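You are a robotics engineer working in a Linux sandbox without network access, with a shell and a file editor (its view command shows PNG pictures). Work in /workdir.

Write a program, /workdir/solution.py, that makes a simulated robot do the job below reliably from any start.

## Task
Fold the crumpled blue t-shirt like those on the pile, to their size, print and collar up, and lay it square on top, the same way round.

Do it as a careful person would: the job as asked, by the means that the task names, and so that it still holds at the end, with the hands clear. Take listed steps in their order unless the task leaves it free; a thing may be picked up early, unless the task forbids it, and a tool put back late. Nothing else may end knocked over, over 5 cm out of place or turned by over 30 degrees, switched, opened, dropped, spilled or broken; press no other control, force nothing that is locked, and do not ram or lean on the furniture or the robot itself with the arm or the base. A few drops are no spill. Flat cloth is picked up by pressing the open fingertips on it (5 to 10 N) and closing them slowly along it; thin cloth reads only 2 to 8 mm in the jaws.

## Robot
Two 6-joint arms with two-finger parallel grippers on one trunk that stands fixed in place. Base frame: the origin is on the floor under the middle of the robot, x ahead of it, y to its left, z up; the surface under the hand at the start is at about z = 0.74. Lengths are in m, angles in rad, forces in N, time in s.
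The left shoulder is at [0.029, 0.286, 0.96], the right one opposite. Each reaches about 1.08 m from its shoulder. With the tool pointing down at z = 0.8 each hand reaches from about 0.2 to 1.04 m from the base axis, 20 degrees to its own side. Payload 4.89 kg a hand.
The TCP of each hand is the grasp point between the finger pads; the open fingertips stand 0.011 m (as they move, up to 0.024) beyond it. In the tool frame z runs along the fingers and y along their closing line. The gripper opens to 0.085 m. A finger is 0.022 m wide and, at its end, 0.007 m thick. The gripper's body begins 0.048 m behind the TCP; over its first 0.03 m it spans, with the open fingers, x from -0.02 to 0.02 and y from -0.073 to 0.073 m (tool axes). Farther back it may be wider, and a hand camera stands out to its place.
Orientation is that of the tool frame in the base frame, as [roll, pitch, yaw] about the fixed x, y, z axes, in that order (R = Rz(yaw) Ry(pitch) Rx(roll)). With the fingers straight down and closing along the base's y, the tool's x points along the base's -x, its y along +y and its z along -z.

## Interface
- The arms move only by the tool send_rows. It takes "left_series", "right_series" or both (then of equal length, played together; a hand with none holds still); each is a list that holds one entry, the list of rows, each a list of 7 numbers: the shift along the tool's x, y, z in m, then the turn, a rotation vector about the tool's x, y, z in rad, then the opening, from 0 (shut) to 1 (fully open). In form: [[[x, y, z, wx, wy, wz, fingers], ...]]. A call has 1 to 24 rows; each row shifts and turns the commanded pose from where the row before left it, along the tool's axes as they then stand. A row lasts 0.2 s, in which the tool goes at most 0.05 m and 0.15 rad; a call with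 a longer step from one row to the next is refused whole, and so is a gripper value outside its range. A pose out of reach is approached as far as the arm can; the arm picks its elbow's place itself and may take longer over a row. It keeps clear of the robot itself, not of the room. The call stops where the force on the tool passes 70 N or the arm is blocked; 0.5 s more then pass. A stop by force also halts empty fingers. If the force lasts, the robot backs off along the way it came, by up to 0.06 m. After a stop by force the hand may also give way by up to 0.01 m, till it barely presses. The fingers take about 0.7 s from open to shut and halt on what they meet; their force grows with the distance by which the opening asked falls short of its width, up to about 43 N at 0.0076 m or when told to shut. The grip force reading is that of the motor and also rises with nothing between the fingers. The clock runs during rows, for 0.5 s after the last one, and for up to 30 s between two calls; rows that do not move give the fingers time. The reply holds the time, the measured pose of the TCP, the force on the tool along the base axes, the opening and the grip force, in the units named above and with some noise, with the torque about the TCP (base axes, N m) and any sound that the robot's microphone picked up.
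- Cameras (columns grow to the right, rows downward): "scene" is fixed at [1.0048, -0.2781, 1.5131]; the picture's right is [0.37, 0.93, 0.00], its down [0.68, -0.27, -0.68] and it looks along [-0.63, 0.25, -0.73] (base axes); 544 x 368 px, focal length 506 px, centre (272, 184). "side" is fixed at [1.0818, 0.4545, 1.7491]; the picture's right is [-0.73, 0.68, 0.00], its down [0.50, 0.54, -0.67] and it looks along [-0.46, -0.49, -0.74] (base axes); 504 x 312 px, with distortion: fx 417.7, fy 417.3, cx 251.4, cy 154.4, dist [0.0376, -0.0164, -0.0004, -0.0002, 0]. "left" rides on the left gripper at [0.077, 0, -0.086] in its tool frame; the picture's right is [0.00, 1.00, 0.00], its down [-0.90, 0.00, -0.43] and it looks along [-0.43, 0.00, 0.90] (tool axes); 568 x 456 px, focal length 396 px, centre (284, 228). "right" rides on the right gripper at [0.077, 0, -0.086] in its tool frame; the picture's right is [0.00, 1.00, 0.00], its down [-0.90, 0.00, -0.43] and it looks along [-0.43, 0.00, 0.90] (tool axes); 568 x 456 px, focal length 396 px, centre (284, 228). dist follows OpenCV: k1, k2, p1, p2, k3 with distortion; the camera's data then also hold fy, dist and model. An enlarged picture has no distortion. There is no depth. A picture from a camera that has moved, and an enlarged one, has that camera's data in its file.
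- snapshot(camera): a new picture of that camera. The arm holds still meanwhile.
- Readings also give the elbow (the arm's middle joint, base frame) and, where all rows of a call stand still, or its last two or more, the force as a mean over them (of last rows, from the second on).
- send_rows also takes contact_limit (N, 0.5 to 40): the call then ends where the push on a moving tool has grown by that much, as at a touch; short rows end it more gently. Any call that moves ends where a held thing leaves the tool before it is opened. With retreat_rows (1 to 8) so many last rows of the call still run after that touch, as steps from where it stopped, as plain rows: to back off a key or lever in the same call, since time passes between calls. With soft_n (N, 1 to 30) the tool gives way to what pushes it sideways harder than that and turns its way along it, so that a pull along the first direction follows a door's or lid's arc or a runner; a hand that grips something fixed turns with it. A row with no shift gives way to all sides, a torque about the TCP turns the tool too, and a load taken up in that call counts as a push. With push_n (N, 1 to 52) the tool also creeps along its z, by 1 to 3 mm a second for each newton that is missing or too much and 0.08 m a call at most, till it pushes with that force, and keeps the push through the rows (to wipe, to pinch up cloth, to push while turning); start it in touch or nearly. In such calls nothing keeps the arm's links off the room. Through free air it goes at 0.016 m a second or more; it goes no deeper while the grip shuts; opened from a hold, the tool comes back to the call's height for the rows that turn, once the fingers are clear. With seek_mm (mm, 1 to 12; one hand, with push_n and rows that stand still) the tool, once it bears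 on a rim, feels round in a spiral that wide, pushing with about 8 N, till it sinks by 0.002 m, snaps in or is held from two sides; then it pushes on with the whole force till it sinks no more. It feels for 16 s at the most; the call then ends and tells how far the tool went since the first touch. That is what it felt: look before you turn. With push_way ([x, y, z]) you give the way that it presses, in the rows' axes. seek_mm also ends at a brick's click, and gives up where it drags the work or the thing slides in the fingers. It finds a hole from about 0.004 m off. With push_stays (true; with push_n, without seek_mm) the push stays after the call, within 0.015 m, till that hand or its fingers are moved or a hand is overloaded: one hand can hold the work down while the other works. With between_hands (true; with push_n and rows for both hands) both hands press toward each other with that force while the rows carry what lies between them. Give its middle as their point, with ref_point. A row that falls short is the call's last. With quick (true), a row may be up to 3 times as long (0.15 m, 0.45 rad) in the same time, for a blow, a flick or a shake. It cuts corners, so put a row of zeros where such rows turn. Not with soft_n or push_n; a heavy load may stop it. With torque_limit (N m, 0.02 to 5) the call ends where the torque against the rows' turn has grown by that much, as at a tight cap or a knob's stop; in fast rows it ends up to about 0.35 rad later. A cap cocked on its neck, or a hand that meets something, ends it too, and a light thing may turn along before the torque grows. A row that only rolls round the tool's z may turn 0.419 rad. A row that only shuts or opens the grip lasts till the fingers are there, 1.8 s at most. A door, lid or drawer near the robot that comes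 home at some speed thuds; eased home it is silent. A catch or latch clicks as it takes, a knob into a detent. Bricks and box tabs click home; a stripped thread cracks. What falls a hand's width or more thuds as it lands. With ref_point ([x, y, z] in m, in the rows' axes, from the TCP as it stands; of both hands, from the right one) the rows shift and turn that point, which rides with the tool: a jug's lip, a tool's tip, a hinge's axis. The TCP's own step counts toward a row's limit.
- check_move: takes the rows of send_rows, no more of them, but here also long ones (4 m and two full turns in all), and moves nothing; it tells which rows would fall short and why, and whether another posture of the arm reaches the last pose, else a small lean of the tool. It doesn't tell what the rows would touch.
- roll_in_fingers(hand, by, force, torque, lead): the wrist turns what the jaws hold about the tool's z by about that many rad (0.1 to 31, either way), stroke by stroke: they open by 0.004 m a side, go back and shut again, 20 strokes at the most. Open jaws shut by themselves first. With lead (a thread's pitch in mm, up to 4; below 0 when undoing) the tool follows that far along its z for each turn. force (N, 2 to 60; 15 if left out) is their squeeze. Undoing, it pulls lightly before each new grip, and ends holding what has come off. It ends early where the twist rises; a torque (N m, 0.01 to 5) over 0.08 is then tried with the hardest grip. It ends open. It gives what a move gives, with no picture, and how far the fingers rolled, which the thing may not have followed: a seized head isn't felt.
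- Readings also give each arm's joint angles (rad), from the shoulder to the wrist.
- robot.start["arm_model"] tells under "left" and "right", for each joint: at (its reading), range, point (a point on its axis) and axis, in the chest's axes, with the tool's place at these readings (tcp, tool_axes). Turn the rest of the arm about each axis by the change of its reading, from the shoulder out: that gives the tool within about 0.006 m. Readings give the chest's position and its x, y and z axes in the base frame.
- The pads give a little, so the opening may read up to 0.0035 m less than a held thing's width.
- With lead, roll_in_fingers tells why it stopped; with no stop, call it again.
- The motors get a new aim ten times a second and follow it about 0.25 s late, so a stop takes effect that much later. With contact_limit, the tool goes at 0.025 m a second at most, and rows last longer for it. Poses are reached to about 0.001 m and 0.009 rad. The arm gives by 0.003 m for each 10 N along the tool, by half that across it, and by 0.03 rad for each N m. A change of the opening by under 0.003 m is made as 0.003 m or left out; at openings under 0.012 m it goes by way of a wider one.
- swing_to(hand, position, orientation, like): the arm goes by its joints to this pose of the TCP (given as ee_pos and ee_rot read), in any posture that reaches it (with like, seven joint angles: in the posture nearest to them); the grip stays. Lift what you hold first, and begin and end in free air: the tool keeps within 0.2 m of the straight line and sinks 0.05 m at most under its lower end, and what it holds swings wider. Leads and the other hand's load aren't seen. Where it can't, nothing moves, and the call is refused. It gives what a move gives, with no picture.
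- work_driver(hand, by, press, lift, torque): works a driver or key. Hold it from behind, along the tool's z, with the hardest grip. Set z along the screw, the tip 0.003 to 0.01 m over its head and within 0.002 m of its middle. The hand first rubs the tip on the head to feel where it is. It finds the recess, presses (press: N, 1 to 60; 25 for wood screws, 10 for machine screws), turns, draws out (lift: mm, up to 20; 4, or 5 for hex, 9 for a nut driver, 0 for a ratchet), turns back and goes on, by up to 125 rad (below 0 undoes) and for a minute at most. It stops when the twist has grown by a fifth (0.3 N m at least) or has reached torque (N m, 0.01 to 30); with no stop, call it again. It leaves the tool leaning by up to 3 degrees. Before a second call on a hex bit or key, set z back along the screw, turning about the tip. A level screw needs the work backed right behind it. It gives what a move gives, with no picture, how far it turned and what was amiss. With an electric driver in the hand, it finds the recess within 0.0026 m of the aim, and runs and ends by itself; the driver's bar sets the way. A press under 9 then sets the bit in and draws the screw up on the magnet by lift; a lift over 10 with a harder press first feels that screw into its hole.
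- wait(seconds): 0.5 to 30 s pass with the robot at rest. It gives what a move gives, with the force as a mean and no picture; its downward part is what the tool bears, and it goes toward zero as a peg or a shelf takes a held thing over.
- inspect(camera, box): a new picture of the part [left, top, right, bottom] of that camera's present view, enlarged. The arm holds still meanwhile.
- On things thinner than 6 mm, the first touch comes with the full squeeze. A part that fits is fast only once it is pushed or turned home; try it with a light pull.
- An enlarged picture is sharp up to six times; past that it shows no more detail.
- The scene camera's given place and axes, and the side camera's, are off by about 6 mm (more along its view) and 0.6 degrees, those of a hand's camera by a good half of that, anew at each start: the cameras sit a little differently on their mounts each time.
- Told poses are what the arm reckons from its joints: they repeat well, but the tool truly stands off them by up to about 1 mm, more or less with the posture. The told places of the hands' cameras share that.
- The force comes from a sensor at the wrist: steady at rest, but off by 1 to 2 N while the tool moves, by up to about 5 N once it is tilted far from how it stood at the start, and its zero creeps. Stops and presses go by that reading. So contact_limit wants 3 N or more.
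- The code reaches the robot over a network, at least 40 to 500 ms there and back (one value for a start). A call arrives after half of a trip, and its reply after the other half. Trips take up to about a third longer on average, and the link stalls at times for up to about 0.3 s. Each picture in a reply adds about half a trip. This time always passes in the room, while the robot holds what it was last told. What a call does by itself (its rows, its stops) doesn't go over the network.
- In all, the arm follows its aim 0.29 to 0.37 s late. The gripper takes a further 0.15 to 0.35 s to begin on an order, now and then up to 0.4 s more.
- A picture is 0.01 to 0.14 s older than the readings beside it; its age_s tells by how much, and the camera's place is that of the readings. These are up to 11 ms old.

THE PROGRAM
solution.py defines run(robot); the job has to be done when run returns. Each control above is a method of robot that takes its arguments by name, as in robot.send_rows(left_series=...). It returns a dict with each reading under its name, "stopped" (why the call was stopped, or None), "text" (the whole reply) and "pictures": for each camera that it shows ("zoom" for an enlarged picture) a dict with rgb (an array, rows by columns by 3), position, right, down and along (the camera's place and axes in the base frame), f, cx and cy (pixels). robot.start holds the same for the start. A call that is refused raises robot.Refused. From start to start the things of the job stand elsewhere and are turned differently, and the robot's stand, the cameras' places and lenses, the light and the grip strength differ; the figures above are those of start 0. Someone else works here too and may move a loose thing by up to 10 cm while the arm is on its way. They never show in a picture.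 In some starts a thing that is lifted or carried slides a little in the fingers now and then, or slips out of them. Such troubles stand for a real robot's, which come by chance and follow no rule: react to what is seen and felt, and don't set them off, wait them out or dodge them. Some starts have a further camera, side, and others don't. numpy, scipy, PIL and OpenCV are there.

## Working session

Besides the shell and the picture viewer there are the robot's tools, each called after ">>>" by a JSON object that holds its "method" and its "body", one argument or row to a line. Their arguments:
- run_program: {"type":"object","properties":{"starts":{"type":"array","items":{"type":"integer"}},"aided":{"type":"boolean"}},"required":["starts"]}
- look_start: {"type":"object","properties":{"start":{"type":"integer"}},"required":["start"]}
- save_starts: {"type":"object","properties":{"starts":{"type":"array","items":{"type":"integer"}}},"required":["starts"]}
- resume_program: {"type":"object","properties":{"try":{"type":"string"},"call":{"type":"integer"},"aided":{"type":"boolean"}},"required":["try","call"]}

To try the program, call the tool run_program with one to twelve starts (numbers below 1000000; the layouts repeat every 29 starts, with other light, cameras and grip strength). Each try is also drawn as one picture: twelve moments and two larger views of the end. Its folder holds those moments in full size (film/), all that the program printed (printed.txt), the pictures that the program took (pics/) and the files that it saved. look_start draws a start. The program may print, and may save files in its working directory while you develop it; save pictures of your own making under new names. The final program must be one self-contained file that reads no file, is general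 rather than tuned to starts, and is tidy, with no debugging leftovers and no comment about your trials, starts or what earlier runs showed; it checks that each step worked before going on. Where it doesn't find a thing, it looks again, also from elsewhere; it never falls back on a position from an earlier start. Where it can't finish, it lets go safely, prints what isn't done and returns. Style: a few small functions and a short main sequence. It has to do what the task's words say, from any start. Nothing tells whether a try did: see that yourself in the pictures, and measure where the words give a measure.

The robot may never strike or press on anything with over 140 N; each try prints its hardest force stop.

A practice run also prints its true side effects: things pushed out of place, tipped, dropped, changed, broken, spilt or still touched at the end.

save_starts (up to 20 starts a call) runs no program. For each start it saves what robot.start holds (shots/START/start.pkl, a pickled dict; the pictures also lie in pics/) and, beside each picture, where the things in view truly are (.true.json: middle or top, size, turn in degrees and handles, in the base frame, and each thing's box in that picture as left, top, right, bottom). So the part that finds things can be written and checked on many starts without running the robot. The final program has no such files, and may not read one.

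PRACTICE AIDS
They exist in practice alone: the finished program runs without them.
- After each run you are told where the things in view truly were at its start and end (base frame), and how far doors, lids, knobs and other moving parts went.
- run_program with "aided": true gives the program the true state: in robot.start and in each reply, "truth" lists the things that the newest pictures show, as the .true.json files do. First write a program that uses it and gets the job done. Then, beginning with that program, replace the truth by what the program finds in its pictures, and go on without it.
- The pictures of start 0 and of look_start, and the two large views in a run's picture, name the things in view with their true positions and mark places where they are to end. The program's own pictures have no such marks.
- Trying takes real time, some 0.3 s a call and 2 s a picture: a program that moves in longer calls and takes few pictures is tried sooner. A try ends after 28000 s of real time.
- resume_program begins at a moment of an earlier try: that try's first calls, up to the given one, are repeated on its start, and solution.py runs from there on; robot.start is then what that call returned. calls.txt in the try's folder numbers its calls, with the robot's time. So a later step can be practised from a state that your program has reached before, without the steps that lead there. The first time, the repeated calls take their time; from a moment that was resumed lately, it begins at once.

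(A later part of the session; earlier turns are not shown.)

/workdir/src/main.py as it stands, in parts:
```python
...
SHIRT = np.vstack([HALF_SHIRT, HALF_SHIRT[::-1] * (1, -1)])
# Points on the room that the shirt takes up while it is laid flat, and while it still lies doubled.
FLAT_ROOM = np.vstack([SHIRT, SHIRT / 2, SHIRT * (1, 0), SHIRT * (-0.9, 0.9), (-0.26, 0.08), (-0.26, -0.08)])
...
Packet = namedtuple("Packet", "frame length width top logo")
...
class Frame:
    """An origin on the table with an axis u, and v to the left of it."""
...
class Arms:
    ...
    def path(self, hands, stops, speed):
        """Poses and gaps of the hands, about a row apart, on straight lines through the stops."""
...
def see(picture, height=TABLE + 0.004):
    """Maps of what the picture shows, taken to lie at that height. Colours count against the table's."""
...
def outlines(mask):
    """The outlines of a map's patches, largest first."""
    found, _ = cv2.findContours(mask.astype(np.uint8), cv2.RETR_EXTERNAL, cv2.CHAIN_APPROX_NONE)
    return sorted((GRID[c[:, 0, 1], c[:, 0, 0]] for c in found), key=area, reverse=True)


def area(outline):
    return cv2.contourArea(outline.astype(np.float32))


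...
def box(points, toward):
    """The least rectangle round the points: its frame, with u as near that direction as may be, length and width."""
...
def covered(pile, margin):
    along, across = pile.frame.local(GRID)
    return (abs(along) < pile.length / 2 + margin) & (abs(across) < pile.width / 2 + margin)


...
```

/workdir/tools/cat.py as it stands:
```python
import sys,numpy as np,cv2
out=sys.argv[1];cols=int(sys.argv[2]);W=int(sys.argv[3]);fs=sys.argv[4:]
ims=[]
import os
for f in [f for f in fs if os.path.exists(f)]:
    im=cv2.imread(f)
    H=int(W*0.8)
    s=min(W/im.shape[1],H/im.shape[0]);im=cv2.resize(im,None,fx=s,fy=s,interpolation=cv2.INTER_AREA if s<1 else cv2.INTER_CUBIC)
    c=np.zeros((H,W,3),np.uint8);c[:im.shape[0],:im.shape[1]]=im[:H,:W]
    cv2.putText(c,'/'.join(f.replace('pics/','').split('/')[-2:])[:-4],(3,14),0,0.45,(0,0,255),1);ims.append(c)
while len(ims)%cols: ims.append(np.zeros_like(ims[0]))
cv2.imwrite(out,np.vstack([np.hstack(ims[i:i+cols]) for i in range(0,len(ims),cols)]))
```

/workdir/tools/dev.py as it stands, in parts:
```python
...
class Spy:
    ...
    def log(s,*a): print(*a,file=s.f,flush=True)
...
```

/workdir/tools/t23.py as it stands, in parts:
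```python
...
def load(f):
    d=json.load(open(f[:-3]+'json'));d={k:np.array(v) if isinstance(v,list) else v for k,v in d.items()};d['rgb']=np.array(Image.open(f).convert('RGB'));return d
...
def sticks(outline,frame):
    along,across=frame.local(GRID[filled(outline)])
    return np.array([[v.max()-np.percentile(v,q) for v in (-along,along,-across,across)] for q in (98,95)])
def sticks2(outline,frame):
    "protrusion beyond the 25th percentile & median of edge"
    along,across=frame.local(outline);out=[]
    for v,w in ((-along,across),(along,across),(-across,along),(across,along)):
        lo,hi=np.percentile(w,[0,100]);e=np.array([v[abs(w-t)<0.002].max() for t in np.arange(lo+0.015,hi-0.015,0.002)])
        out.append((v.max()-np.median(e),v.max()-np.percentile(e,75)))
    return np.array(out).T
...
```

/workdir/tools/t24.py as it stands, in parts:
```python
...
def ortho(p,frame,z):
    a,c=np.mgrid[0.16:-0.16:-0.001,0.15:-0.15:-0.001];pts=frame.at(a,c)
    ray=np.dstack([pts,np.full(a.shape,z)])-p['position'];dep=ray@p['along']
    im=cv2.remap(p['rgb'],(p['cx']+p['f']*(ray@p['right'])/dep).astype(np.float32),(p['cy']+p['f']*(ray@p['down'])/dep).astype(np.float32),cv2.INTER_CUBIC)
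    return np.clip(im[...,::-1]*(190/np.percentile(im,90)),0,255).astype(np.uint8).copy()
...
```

View /workdir/view/a.png

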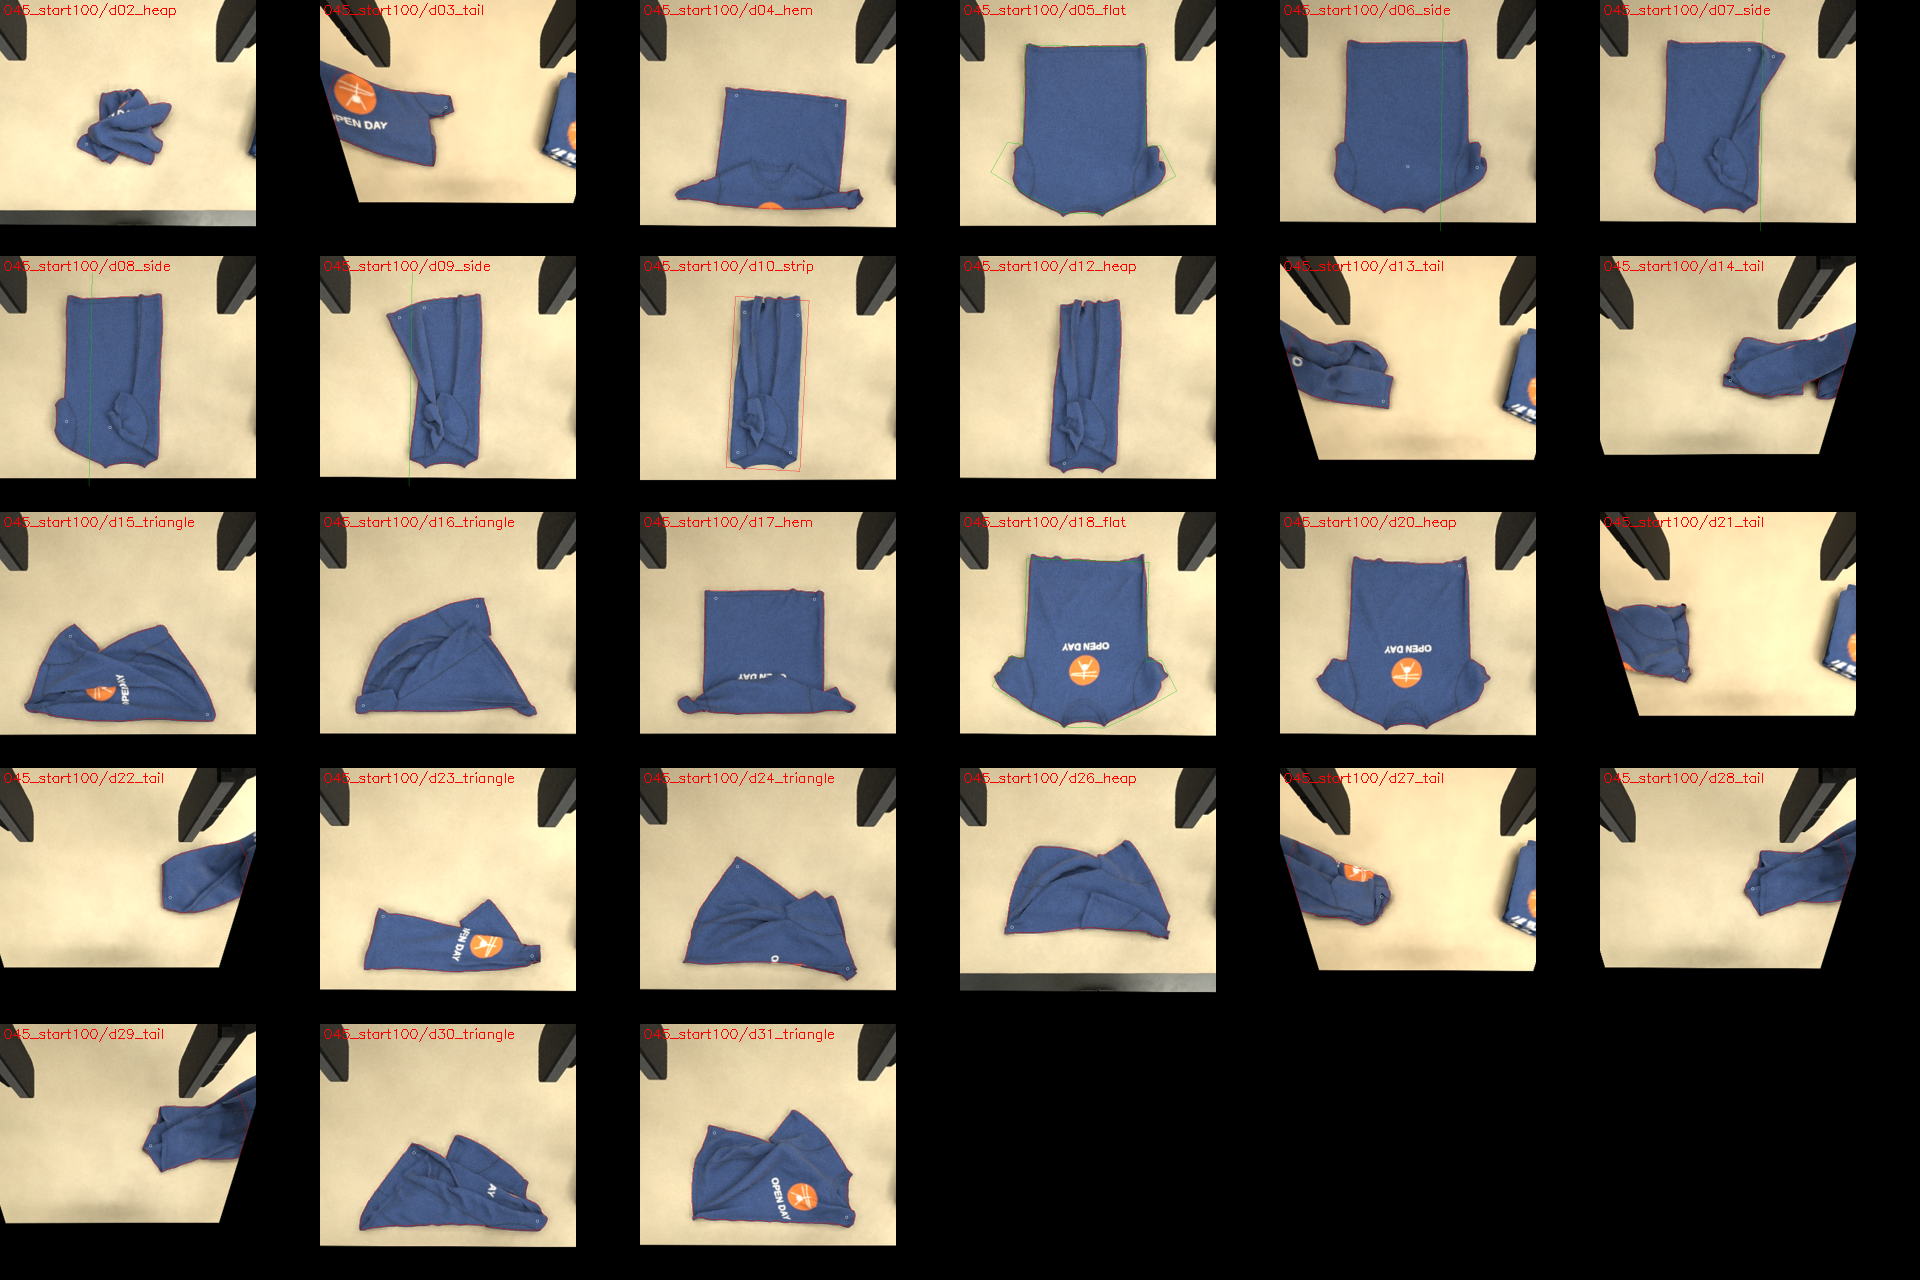

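```bash
cd /workdir && python tools/cat.py view/a.png 8 240 $(ls runs/045_start99/d*.png | grep -v pile); python tools/cat.py view/b.png 8 240 $(ls runs/045_start51/d*.png | grep -v pile); for d in runs/044_* runs/045_*; do echo $d $(grep -h 'SETBACK\|FORCED' $d/log.txt | sed "s/>> SETBACK //; s/Setback//; s/the shirt //" | tr '\n' ' '); done
```

```text
runs/044_start147 >> FORCED ('does not lie square on the pile')
runs/044_start148 >> FORCED ('does not lie square on the pile') ('does not lie flat')
runs/044_start149 >> FORCED ('is not folded neatly') ('does not hang loose') ('lies face up')
runs/044_start150 >> FORCED ('does not lie square on the pile')
runs/044_start151 >> FORCED ('does not lie square on the pile') ('is not folded neatly')
runs/044_start152 >> FORCED ('the sides are not folded straight') ('is not folded neatly') ('does not lie flat') ('does not lie flat') ('does not lie flat')
runs/044_start153 >> FORCED ('does not lie square on the pile') ('is not folded neatly')
runs/044_start154 >> FORCED ('is not folded neatly')
runs/044_start155 >> FORCED ('is not folded neatly') ('does not hang loose') ('lies face up')
runs/044_start156 >> FORCED ('is not folded neatly') ('does not hang loose') ('does not lie flat')
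runs/044_start157 >> FORCED ('the sides are not folded straight') ('the sides are not folded straight') ('the sides are not folded straight') ('does not lie flat') ('does not lie flat')
runs/044_start159 >> FORCED ('the sides are not folded straight') ('does not lie flat') ('does not lie flat')
runs/045_start100 ('the sides are not folded straight') ('lies face up') ('does not lie flat') ('does not lie flat')
runs/045_start105
runs/045_start119
runs/045_start122
runs/045_start175
runs/045_start182
runs/045_start188
runs/045_start51 ('the sides are not folded straight') ('is not folded neatly') ('does not lie square on the pile') ('does not lie flat')
runs/045_start91
runs/045_start94
runs/045_start98 ('a corner of sticks out')
runs/045_start99 ('does not lie square on the pile') ('is not folded neatly') Missed('the fingers missed the cloth') ('lies face up')
```

View /workdir/view/a.png

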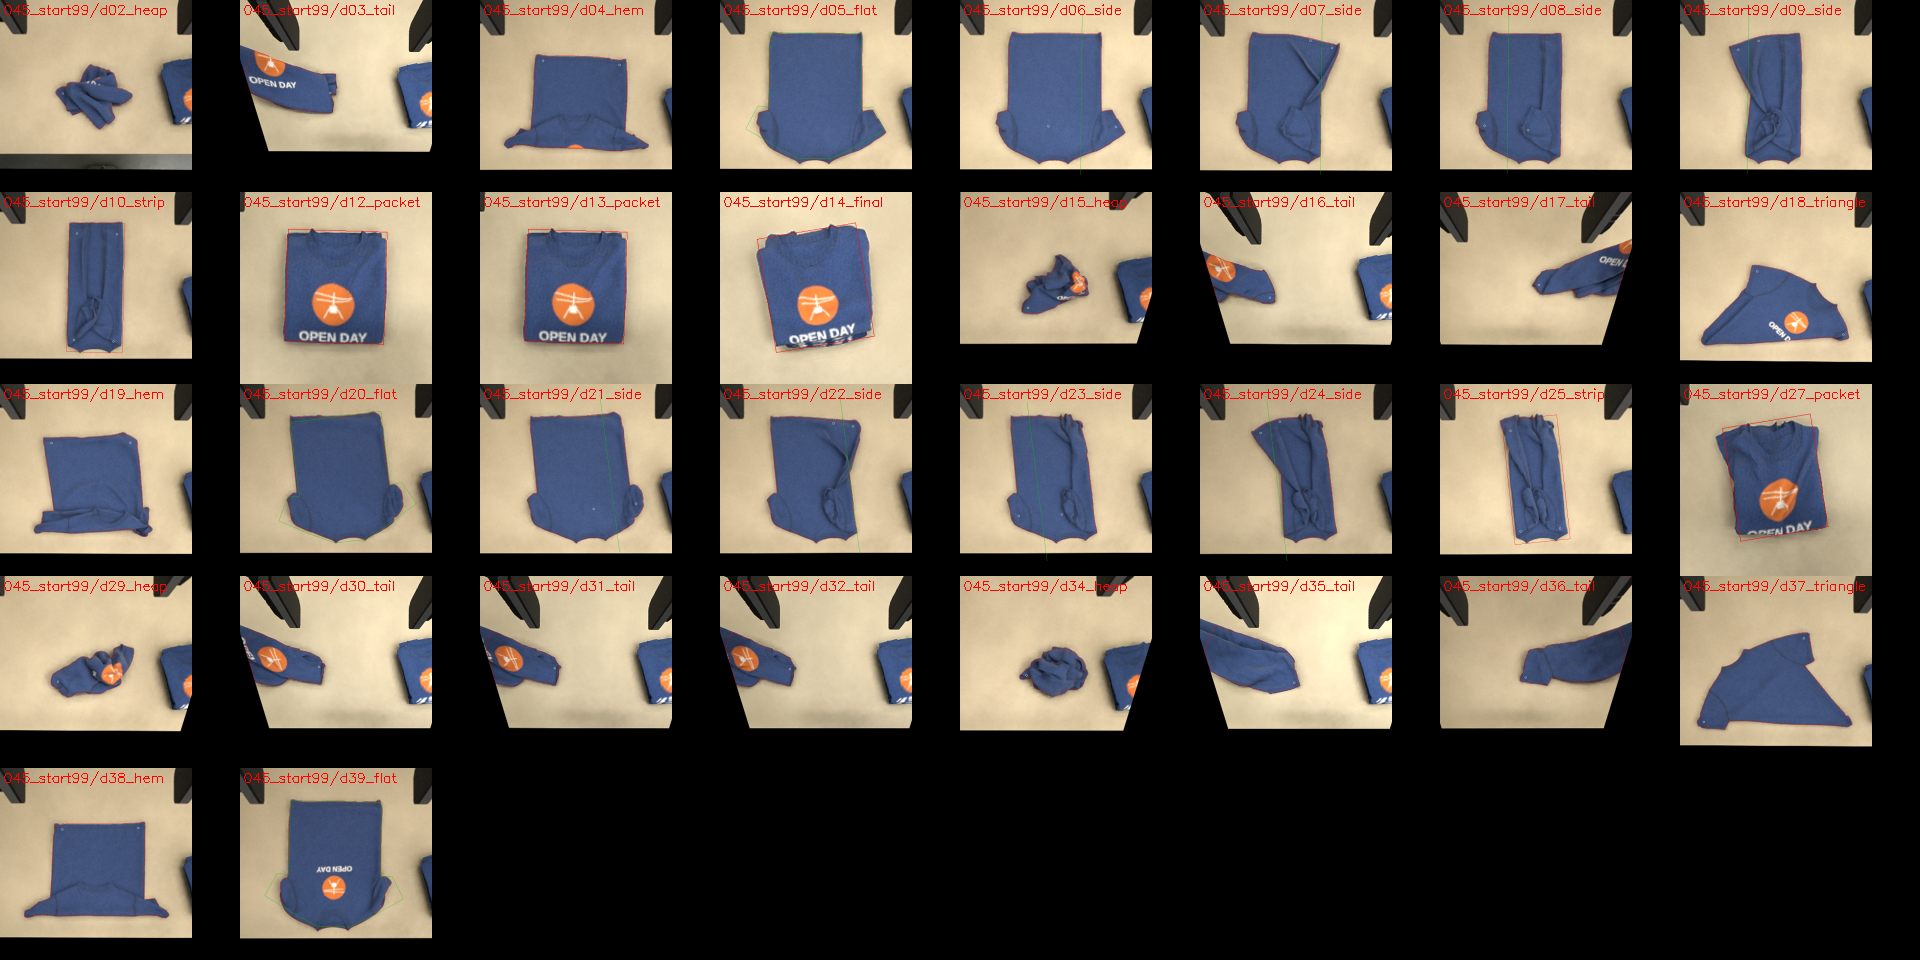

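View /workdir/view/b.png

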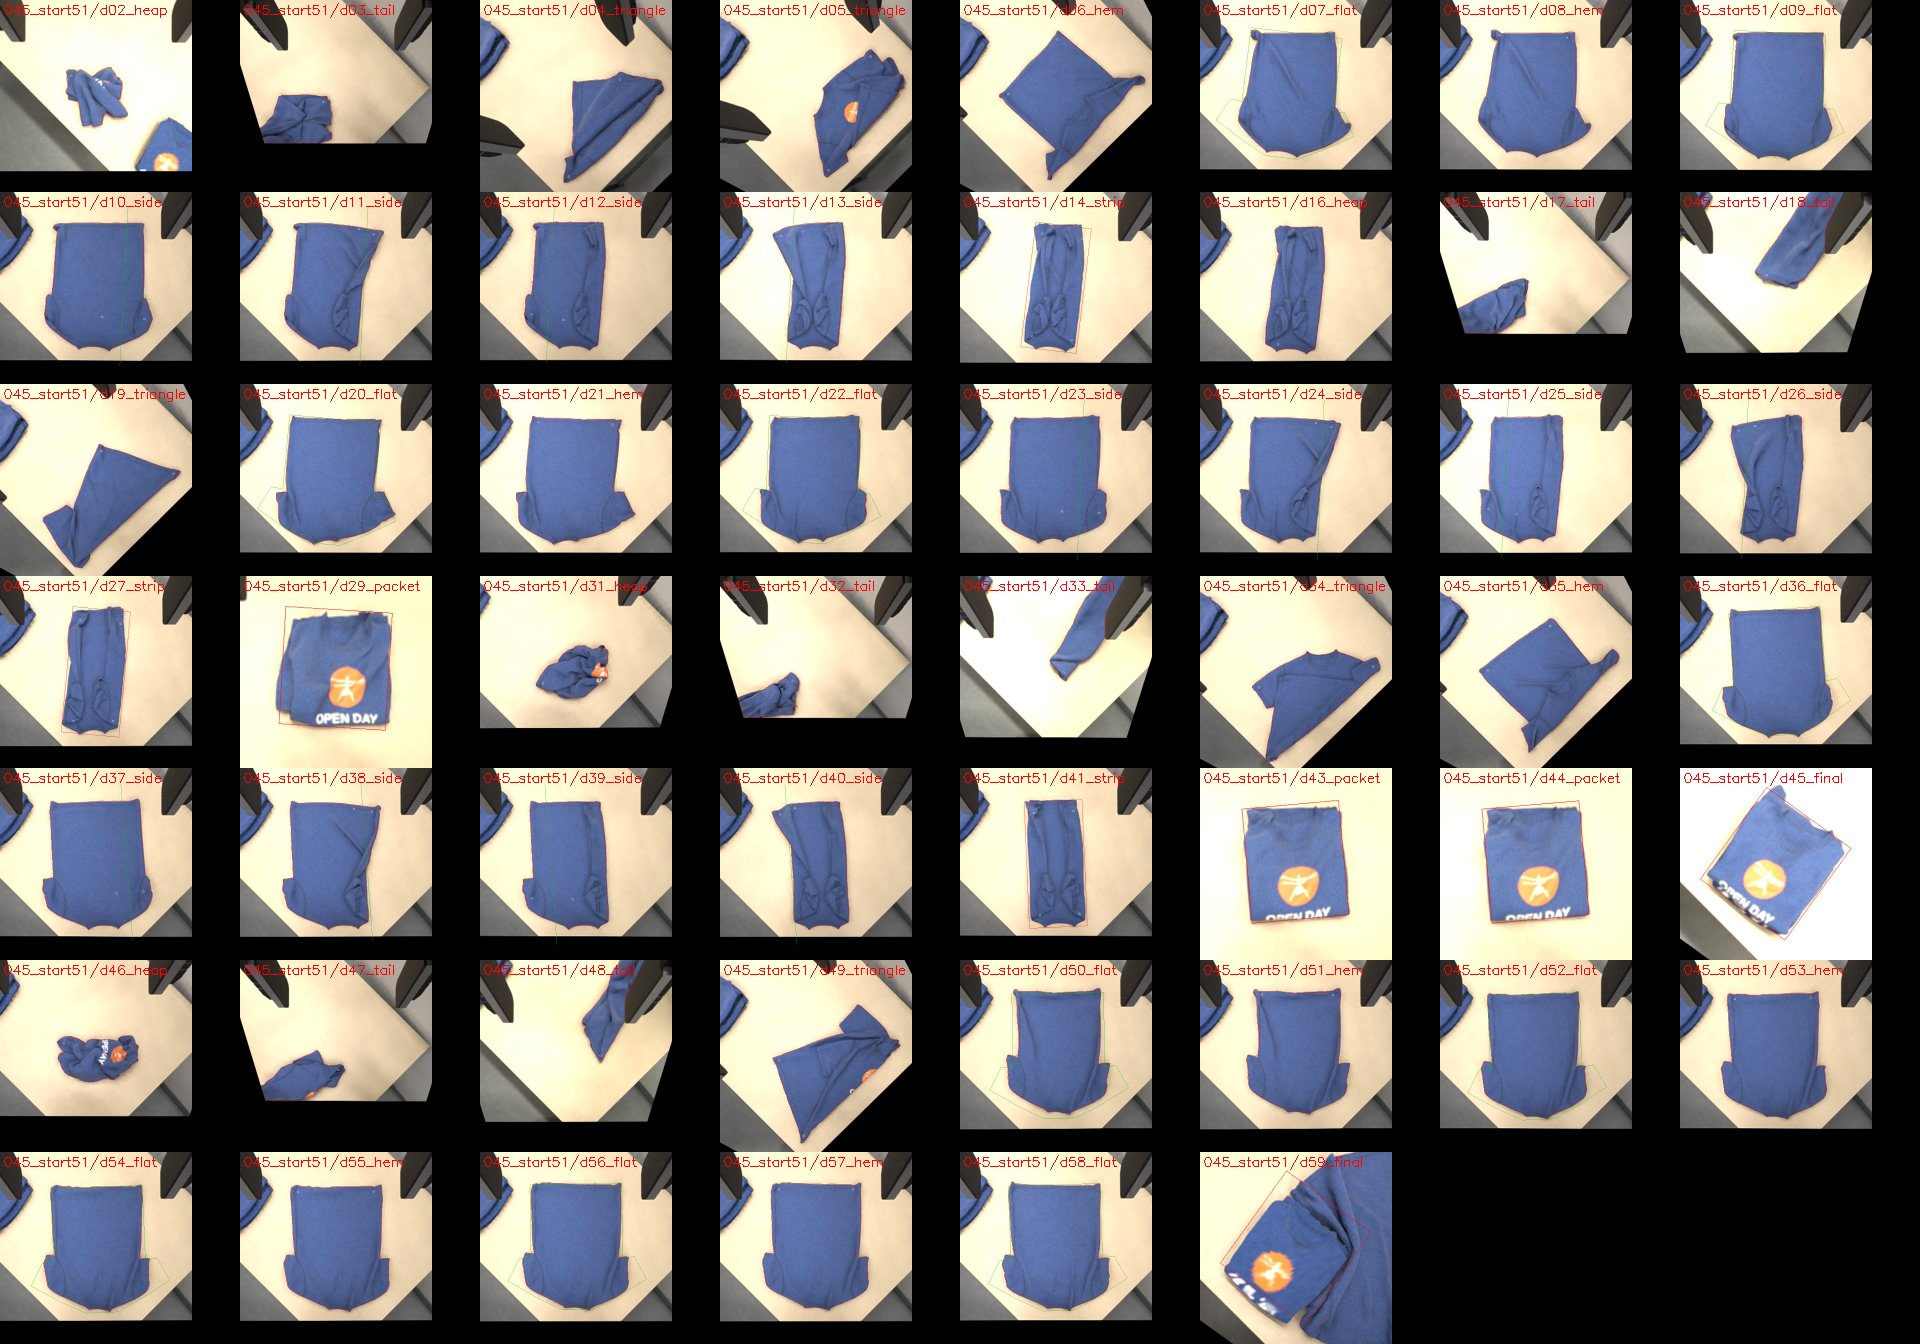

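```bash
cd /workdir && ls tools shots | head -80; grep -l "plan_site" tools/*.py
```

```text
shots:
0
1
10
11
12
13
14
15
16
17
18
19
2
20
21
22
23
24
25
26
27
28
3
4
5
6
7
8
9

tools:
brief.sh
build.py
cat.py
crop.py
dev.py
ed.py
grid.py
kin.py
lg.py
lib0.py
lib1.py
mont.py
notes.py
ortho.py
plan.py
reach.py
res.py
t1.py
t10.py
t11.py
t12.py
t13.py
t14.py
t15.py
t16.py
t17.py
t18.py
t19.py
t2.py
t20.py
t21.py
t22.py
t23.py
t24.py
t3.py
t4.py
t5.py
t6.py
t7.py
t8.py
t9.py
tables.pkl
tables.py
top22.npy
tools/t15.py
tools/t3.py
tools/t7.py
tools/t8.py
tools/t9.py
```

```bash
cd /workdir && cat tools/t15.py; cat tools/t9.py | head -50; grep -h '>> site' runs/03[78]_*/log.txt runs/04[45]_*/log.txt | sort | uniq | wc -l
```

```text
import sys,glob,pickle,time;sys.path.insert(0,'tools')
exec(open('src/main.py').read());exec(open('tools/dev.py').read())
LAST=[]
note=lambda *a:LAST.append(a); show=lambda *a,**k:None
T=pickle.load(open('tools/tables.pkl','rb'))
class R: start=pickle.load(open('shots/0/start.pkl','rb'))
arms=Arms(R);ims=[]
for s in range(29):
    t=T[s];F=Frame(t['pile'],np.array([np.cos(t['yaw']),np.sin(t['yaw'])]));F=Frame(F.at(-0.009,0),F.u);pile=Packet(F,0.239,0.207,0.78,None)
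    top=filled(t['box']) if s!=22 else np.load('tools/top22.npy')
    t0=time.time();S,berth=plan_site(arms,top,pile);a=LAST[-1];t0=time.time()-t0
    desk=Desk(top,pile._replace(frame=Frame(berth,F.u)),S,berth);A=plan_aside(desk)
    pk=Packet(Frame(S.at(0.11,0),S.u),0.245,0.21,None,None);st=plan_stand(arms,desk,pk)
    print(s,'pile',np.round(t['pile'],2),round(np.degrees(t['yaw'])),'|',S.origin.round(2),round(a[2],3),'berth',np.round(a[4],2),'aside',(A.origin-S.origin).round(2),round(A.yaw,2),'stand',np.round(desk.pile.frame.local(st),2),'%.1fs'%t0)
    if s in (1,8,14,22,3,5):
        im=np.dstack([top*np.uint8(200)]*3).copy()
        def d(p,c): cv2.polylines(im,[np.ascontiguousarray(cells(p)[:,::-1])],True,c,2)
        d(corners_of(*pile[:3]),(0,0,255));d(corners_of(*desk.pile[:3]),(0,160,0));d(corners_of(Frame(st,F.u),*pile[1:3]),(255,0,255));d(S.at(*SHIRT.T),(255,0,0));d(A.at(*DOUBLED_ROOM[[0,1,2,3,7,6,5,4]].T),(0,200,255))
        ims.append(im[::-1,::-1][100:,150:-150])
cv2.imwrite('view/a.png',cv2.resize(np.vstack([np.hstack(ims[:3]),np.hstack(ims[3:])]),None,fx=0.6,fy=0.6,interpolation=cv2.INTER_AREA))
import sys,glob,pickle,time;sys.path.insert(0,'tools')
exec(open('src/main.py').read());exec(open('tools/dev.py').read())
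note=lambda *a:None; show=lambda *a,**k:None
T=pickle.load(open('tools/tables.pkl','rb'))
class R: start=pickle.load(open('shots/0/start.pkl','rb'))
arms=Arms(R)
for s in range(29):
    t=T[s];F=Frame(t['pile'],np.array([np.cos(t['yaw']),np.sin(t['yaw'])]));pile=Packet(F,0.239,0.206,0.78,None)
    top=filled(t['box']);S=plan_site(arms,top,pile);pk=Packet(Frame(S.at(0.11,0),S.u),0.245,0.21,None,None)
    out=[]
    for REACH in (1.05,1.0):
        st=plan_stand(arms,Desk(top,pile,S),pk);out.append((np.round(F.local(st),2).tolist(),round(float(arms.reach('left',st+F.at(0.14,0.08)-F.origin)),2)))
    print(s,S.origin.round(2),out)
81
```

```bash
cd /workdir && python tools/t15.py
```

```text
0 pile [ 0.61 -0.32] -3 | [0.69 0.09] 0.962 berth [0. 0.] aside [0.02 0.04] 0.0 stand [0. 0.] 0.4s
1 pile [ 0.81 -0.24] -14 | [0.78 0.  ] 1.007 berth [ 0.  -0.2] aside [0.   0.04] 0.0 stand [-0.12  0.06] 0.1s
2 pile [ 0.54 -0.31] 3 | [0.61 0.13] 0.913 berth [0. 0.] aside [0.   0.01] 0.0 stand [0. 0.] 0.4s
3 pile [ 0.68 -0.18] 26 | [0.66 0.21] 0.999 berth [0. 0.] aside [0.   0.04] 0.0 stand [0. 0.] 0.4s
4 pile [ 0.68 -0.42] -16 | [0.69 0.01] 0.927 berth [0. 0.] aside [0.   0.05] 0.0 stand [-0.08 -0.  ] 0.3s
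5 pile [ 0.73 -0.3 ] -30 | [0.74 0.11] 1.015 berth [0. 0.] aside [0.   0.04] 0.0 stand [-0.06 -0.  ] 0.2s
6 pile [ 0.84 -0.38] -24 | [0.79 0.02] 1.023 berth [0. 0.] aside [0.03 0.05] 0.0 stand [-0.18  0.02] 0.1s
7 pile [ 0.7  -0.35] 29 | [0.69 0.04] 0.939 berth [0. 0.] aside [0.02 0.04] 0.0 stand [0. 0.] 0.3s
8 pile [ 0.73 -0.34] -24 | [0.78 0.  ] 1.007 berth [ 0.   -0.12] aside [0.   0.04] 0.0 stand [-0.07  0.12] 0.1s
9 pile [ 0.72 -0.48] 28 | [0.74 0.  ] 0.969 berth [0. 0.] aside [0. 0.] 0.0 stand [-0.01  0.03] 0.2s
10 pile [ 0.68 -0.28] 30 | [0.65 0.11] 0.937 berth [0. 0.] aside [0.   0.05] 0.0 stand [0. 0.] 0.4s
11 pile [ 0.66 -0.34] -11 | [0.69 0.09] 0.962 berth [0. 0.] aside [0.   0.04] 0.0 stand [0. 0.] 0.3s
12 pile [ 0.54 -0.31] 12 | [0.61 0.13] 0.913 berth [0. 0.] aside [0. 0.] 0.0 stand [0. 0.] 0.5s
13 pile [ 0.55 -0.42] -17 | [0.62 0.05] 0.881 berth [0. 0.] aside [0.   0.01] 0.0 stand [0. 0.] 0.4s
14 pile [ 0.67 -0.11] 19 | [0.69 0.1 ] 0.967 berth [-0.04 -0.16] aside [0.   0.05] 0.0 stand [0. 0.] 0.2s
15 pile [ 0.56 -0.24] -27 | [0.65 0.21] 0.99 berth [0. 0.] aside [0.02 0.03] 0.0 stand [0. 0.] 0.4s
16 pile [ 0.53 -0.34] -2 | [0.59 0.11] 0.885 berth [0. 0.] aside [0. 0.] 0.0 stand [0. 0.] 0.3s
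17 pile [ 0.44 -0.48] 27 | [0.56 0.  ] 0.805 berth [0. 0.] aside [0. 0.] 0.0 stand [ 0.1 -0. ] 0.3s
18 pile [ 0.61 -0.28] -6 | [0.69 0.14] 0.986 berth [0. 0.] aside [0.   0.04] 0.0 stand [0. 0.] 0.5s
19 pile [ 0.59 -0.63] -11 | [0.63 0.  ] 0.868 berth [0. 0.] aside [0. 0.] 0.0 stand [-0.12  0.11] 0.5s
20 pile [ 0.66 -0.28] -1 | [0.69 0.14] 0.986 berth [0. 0.] aside [0.   0.04] 0.0 stand [0. 0.] 0.4s
21 pile [ 0.44 -0.34] 1 | [0.59 0.1 ] 0.88 berth [0. 0.] aside [0.   0.01] 0.0 stand [0. 0.] 0.6s
22 pile [ 0.62 -0.1 ] -33 | [ 0.65 -0.2 ] 0.985 berth [0.04 0.36] aside [ 0.02 -0.02] 0.78 stand [0. 0.] 0.1s
23 pile [ 0.74 -0.42] 11 | [0.74 0.  ] 0.969 berth [0. 0.] aside [0.   0.01] 0.0 stand [-0.    0.05] 0.2s
24 pile [ 0.6  -0.32] -2 | [0.62 0.13] 0.921 berth [0. 0.] aside [0. 0.] 0.0 stand [0. 0.] 0.7s
25 pile [ 0.43 -0.39] 10 | [0.56 0.06] 0.834 berth [0. 0.] aside [0. 0.] 0.0 stand [ 0.02 -0.  ] 0.4s
26 pile [ 0.73 -0.42] -17 | [0.78 0.02] 1.014 berth [0. 0.] aside [0.   0.04] 0.0 stand [-0.09  0.06] 0.1s
27 pile [ 0.68 -0.6 ] 20 | [0.67 0.  ] 0.905 berth [0. 0.] aside [0. 0.] 0.0 stand [-0.01  0.12] 0.4s
28 pile [ 0.62 -0.21] 11 | [0.64 0.18] 0.965 berth [0. 0.] aside [0.   0.04] 0.0 stand [0. 0.] 0.6s
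```

View /workdir/view/a.png

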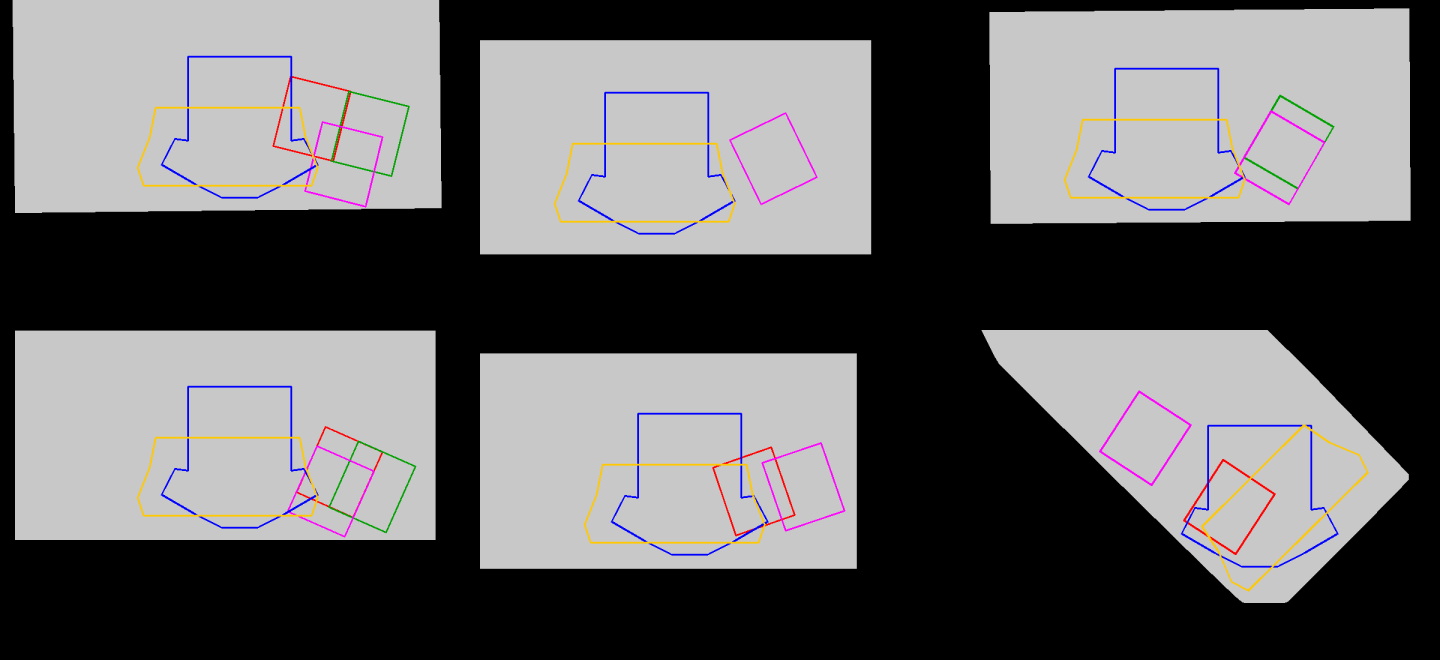

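```bash
cd /workdir && cat > tools/t25.py <<'E'
import sys;A=sys.argv[1:]
exec(open('tools/t24.py').read().split("ims=[]\nfor d")[0])
ims=[]
for d in sorted(sum((glob.glob(f'runs/{b}_*') for b in A),[])):
    pics=sorted(p for p in glob.glob(d+'/pics/*.png') if not os.path.basename(p).startswith('000'))
    k=-1
    for l in open(d+'/log.txt'):
        if re.match(r'#\d+ .* snapshot',l): k+=1
        if l.startswith('>> pile'):
            v=[float(x) for x in re.findall(r'-?\d+\.?\d*(?:e-?\d+)?',l)]
            pile=Packet(Frame(v[:2],np.array([np.cos(np.radians(v[2])),np.sin(np.radians(v[2]))])),v[3],v[4],v[5],None);break
    p=load(pics[k]);view=see(p,pile.top);o=outlines(view.cloth&covered(pile,0.04))[0]
    print(d,(sticks(o,pile.frame)[0]*1000).round(),(sticks2(o,pile.frame)[0]*1000).round(),'fill %.2f'%(area(o)/np.prod(box(o,pile.frame.u)[1:])),'logo',area(outlines(view.logo)[0])*1e4)
    ims.append(ortho(p,pile.frame,pile.top))
cv2.imwrite('view/a.png',np.vstack([np.hstack(ims[i:i+6]) for i in (0,6)]))
E
python tools/t25.py 045
```

```text
runs/045_start100 [10.  9.  8. 11.] [5. 4. 3. 6.] fill 0.88 logo 52.980004329672425
runs/045_start105 [10. 12. 10. 19.] [ 6.  9.  5. 47.] fill 0.76 logo 52.86000354529641
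runs/045_start119 [10. 10.  8.  8.] [4. 6. 4. 3.] fill 0.89 logo 52.48000066399694
runs/045_start122 [11. 13.  8. 11.] [6. 8. 3. 8.] fill 0.88 logo 52.28000685690404
runs/045_start175 [10. 10.  8. 10.] [5. 6. 3. 5.] fill 0.88 logo 52.09999837875845
runs/045_start182 [10. 13.  8. 10.] [5. 7. 3. 5.] fill 0.89 logo 53.56000429632246
runs/045_start188 [10. 11.  8.  9.] [5. 7. 3. 5.] fill 0.89 logo 52.22000668823501
runs/045_start51 [10. 10.  8. 10.] [6. 5. 3. 5.] fill 0.89 logo 52.19999349415638
runs/045_start91 [ 9. 12.  8. 11.] [4. 8. 3. 8.] fill 0.89 logo 52.399998104570855
runs/045_start94 [ 9. 11.  8. 11.] [5. 7. 3. 7.] fill 0.88 logo 52.700004982932924
runs/045_start98 [10.  9.  8.  8.] [5. 5. 3. 4.] fill 0.89 logo 52.22000601768251
runs/045_start99 [10. 12.  8. 11.] [5. 8. 3. 7.] fill 0.89 logo 52.52000335930429
```

View /workdir/view/a.png

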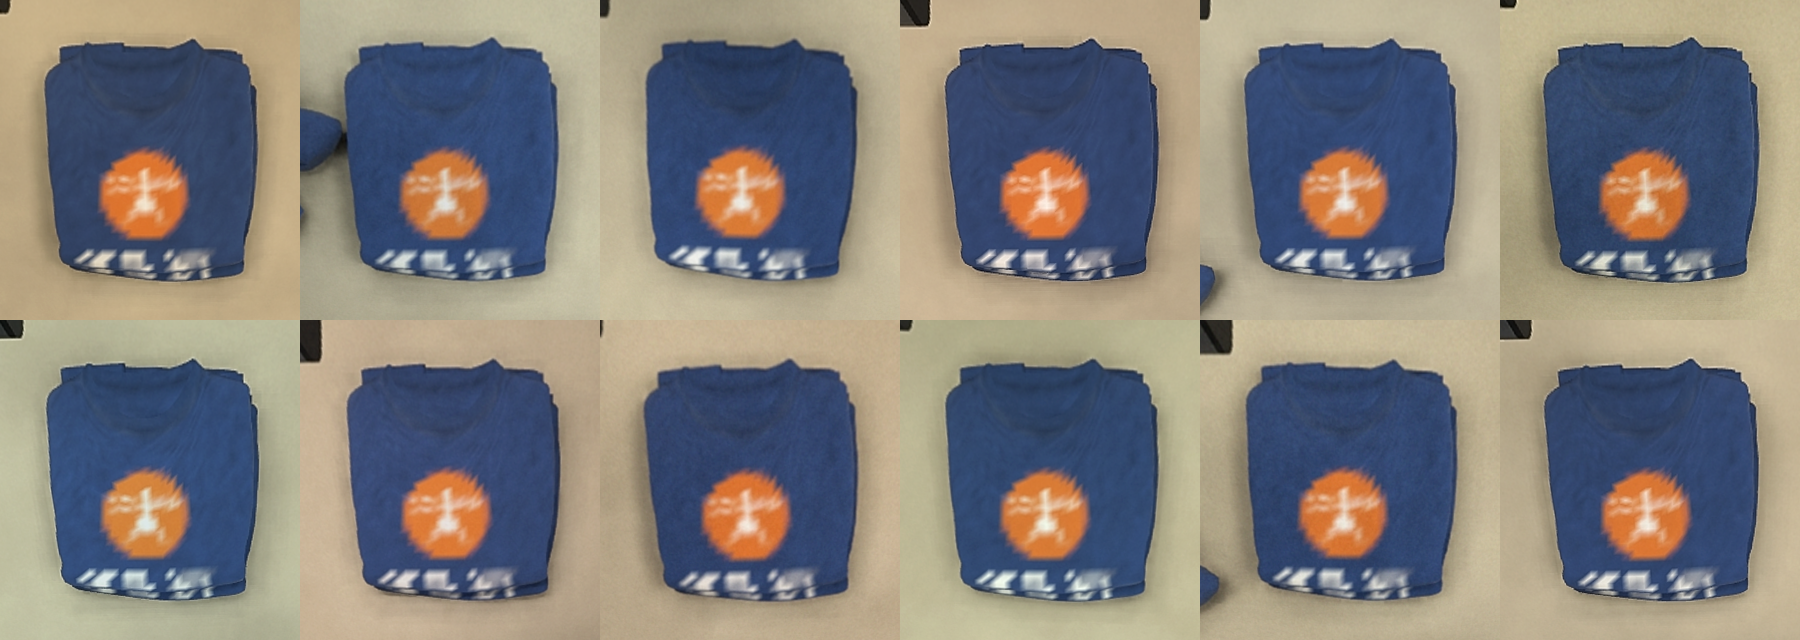

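```bash
cd /workdir && cat > tools/t26.py <<'E'
import sys;A=sys.argv[1:]
exec(open('tools/t24.py').read().split("ims=[]\nfor d")[0])
for d in sorted(sum((glob.glob(f'runs/{b}_*') for b in A),[])):
    pics=sorted(p for p in glob.glob(d+'/pics/*.png') if not os.path.basename(p).startswith('000'))
    k=-1;out=[]
    for l in open(d+'/log.txt'):
        if re.match(r'#\d+ .* snapshot',l): k+=1
        if l.startswith('>> pile'):
            v=[float(x) for x in re.findall(r'-?\d+\.?\d*(?:e-?\d+)?',l)]
            view=see(load(pics[k]),v[5]);out.append('%s%.1f(%.3f,%.3f,%.3f)'%(pics[k].split('_')[-1][0],area(outlines(view.logo)[0])*1e4,v[3],v[4],v[5]))
        if l.startswith('>> neat'): out.append('['+l.split('] ')[1].split()[2]+']')
    print(d[5:],*out)
E
python tools/t26.py 038 045 | cut -c1-330
```

```text
038_start101 r51.8(0.237,0.206,0.775) r52.2(0.230,0.205,0.773) r52.2(0.230,0.206,0.773)
038_start102 r52.6(0.238,0.207,0.775) r52.6(0.239,0.206,0.775) [51.14] r52.4(0.239,0.207,0.776) r51.8(0.237,0.206,0.777)
038_start109 r52.2(0.239,0.207,0.772) l52.4(0.235,0.213,0.782) l52.5(0.234,0.212,0.782)
038_start117 r52.9(0.238,0.207,0.770) r53.8(0.237,0.206,0.766) r52.1(0.235,0.205,0.773) [56.14] r52.2(0.230,0.205,0.773) [56.52] [55.0]
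038_start124 r52.9(0.241,0.209,0.767) r53.2(0.236,0.208,0.766) [52.98] r53.3(0.234,0.207,0.766) [53.2] [56.44] r52.4(0.232,0.206,0.769)
038_start130 r52.1(0.237,0.206,0.782) r52.7(0.230,0.205,0.781) [52.32] [52.28] [53.76]
038_start138 r52.5(0.239,0.207,0.785) l52.2(0.238,0.207,0.775) [43.06] l52.0(0.235,0.206,0.777) l52.0(0.239,0.207,0.775)
038_start146 r54.7(0.242,0.212,0.771) r52.8(0.234,0.205,0.778) [54.22] r53.3(0.233,0.206,0.774) [54.18] [53.08] r52.5(0.232,0.206,0.779)
038_start90 r52.3(0.239,0.208,0.776) r52.1(0.238,0.208,0.777) [51.56] [51.68] [50.54]
038_start92 r52.0(0.239,0.208,0.773) r51.9(0.237,0.206,0.774) [53.86] r52.5(0.231,0.209,0.771) [53.62] [55.36]
038_start93 r52.1(0.238,0.208,0.770) r51.7(0.237,0.207,0.772) [54.7] r51.9(0.230,0.207,0.771) [54.68] [54.14]
038_start95 r52.2(0.241,0.209,0.769) r52.5(0.239,0.209,0.767) [56.74] r52.6(0.239,0.210,0.769) [56.54] [56.8]
045_start100 r53.0(0.237,0.208,0.774) r52.8(0.237,0.208,0.774) r52.5(0.237,0.208,0.776) r52.9(0.238,0.207,0.774)
045_start105 r52.9(0.240,0.209,0.777) r52.4(0.240,0.209,0.779) [52.1] [52.14] [55.1]
045_start119 r52.5(0.239,0.207,0.775) r52.3(0.237,0.206,0.776) [51.64] [51.54] [53.32]
045_start122 r52.3(0.241,0.209,0.772) r52.3(0.238,0.209,0.772) [54.72] r52.3(0.233,0.210,0.772) [54.6] [52.72]
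045_start175 r52.1(0.238,0.208,0.777) r52.1(0.234,0.205,0.777) [59.32] r52.6(0.236,0.205,0.776) [58.96] [58.26]
045_start182 r53.6(0.242,0.211,0.767) r52.1(0.235,0.205,0.772) [53.82] r52.3(0.238,0.205,0.772) [54.2] [56.4]
045_start188 r52.2(0.238,0.209,0.773) r53.2(0.232,0.207,0.769) [48.6] [48.48] [51.6]
045_start51 r52.2(0.237,0.209,0.768) l50.7(0.235,0.217,0.775) l50.8(0.236,0.216,0.775) [42.7] l51.2(0.236,0.217,0.773) l50.7(0.236,0.217,0.774) [46.04] [45.9] [44.5]
045_start91 r52.4(0.239,0.209,0.771) r52.1(0.237,0.207,0.773) [52.68] r52.1(0.230,0.207,0.773) [52.6] [54.98]
045_start94 r52.7(0.241,0.208,0.775) r52.1(0.238,0.207,0.777) [53.14] [52.9] [53.7]
045_start98 r52.2(0.237,0.207,0.772) r52.1(0.237,0.207,0.773) [53.48] [53.28] [54.92] r52.5(0.237,0.206,0.772) [52.74] [52.78] [55.02]
045_start99 r52.5(0.240,0.208,0.771) r52.4(0.240,0.208,0.772) [54.16] [54.16] [49.58] r52.2(0.239,0.207,0.772) [46.68] r52.2(0.238,0.208,0.773) r51.8(0.238,0.207,0.774)
```

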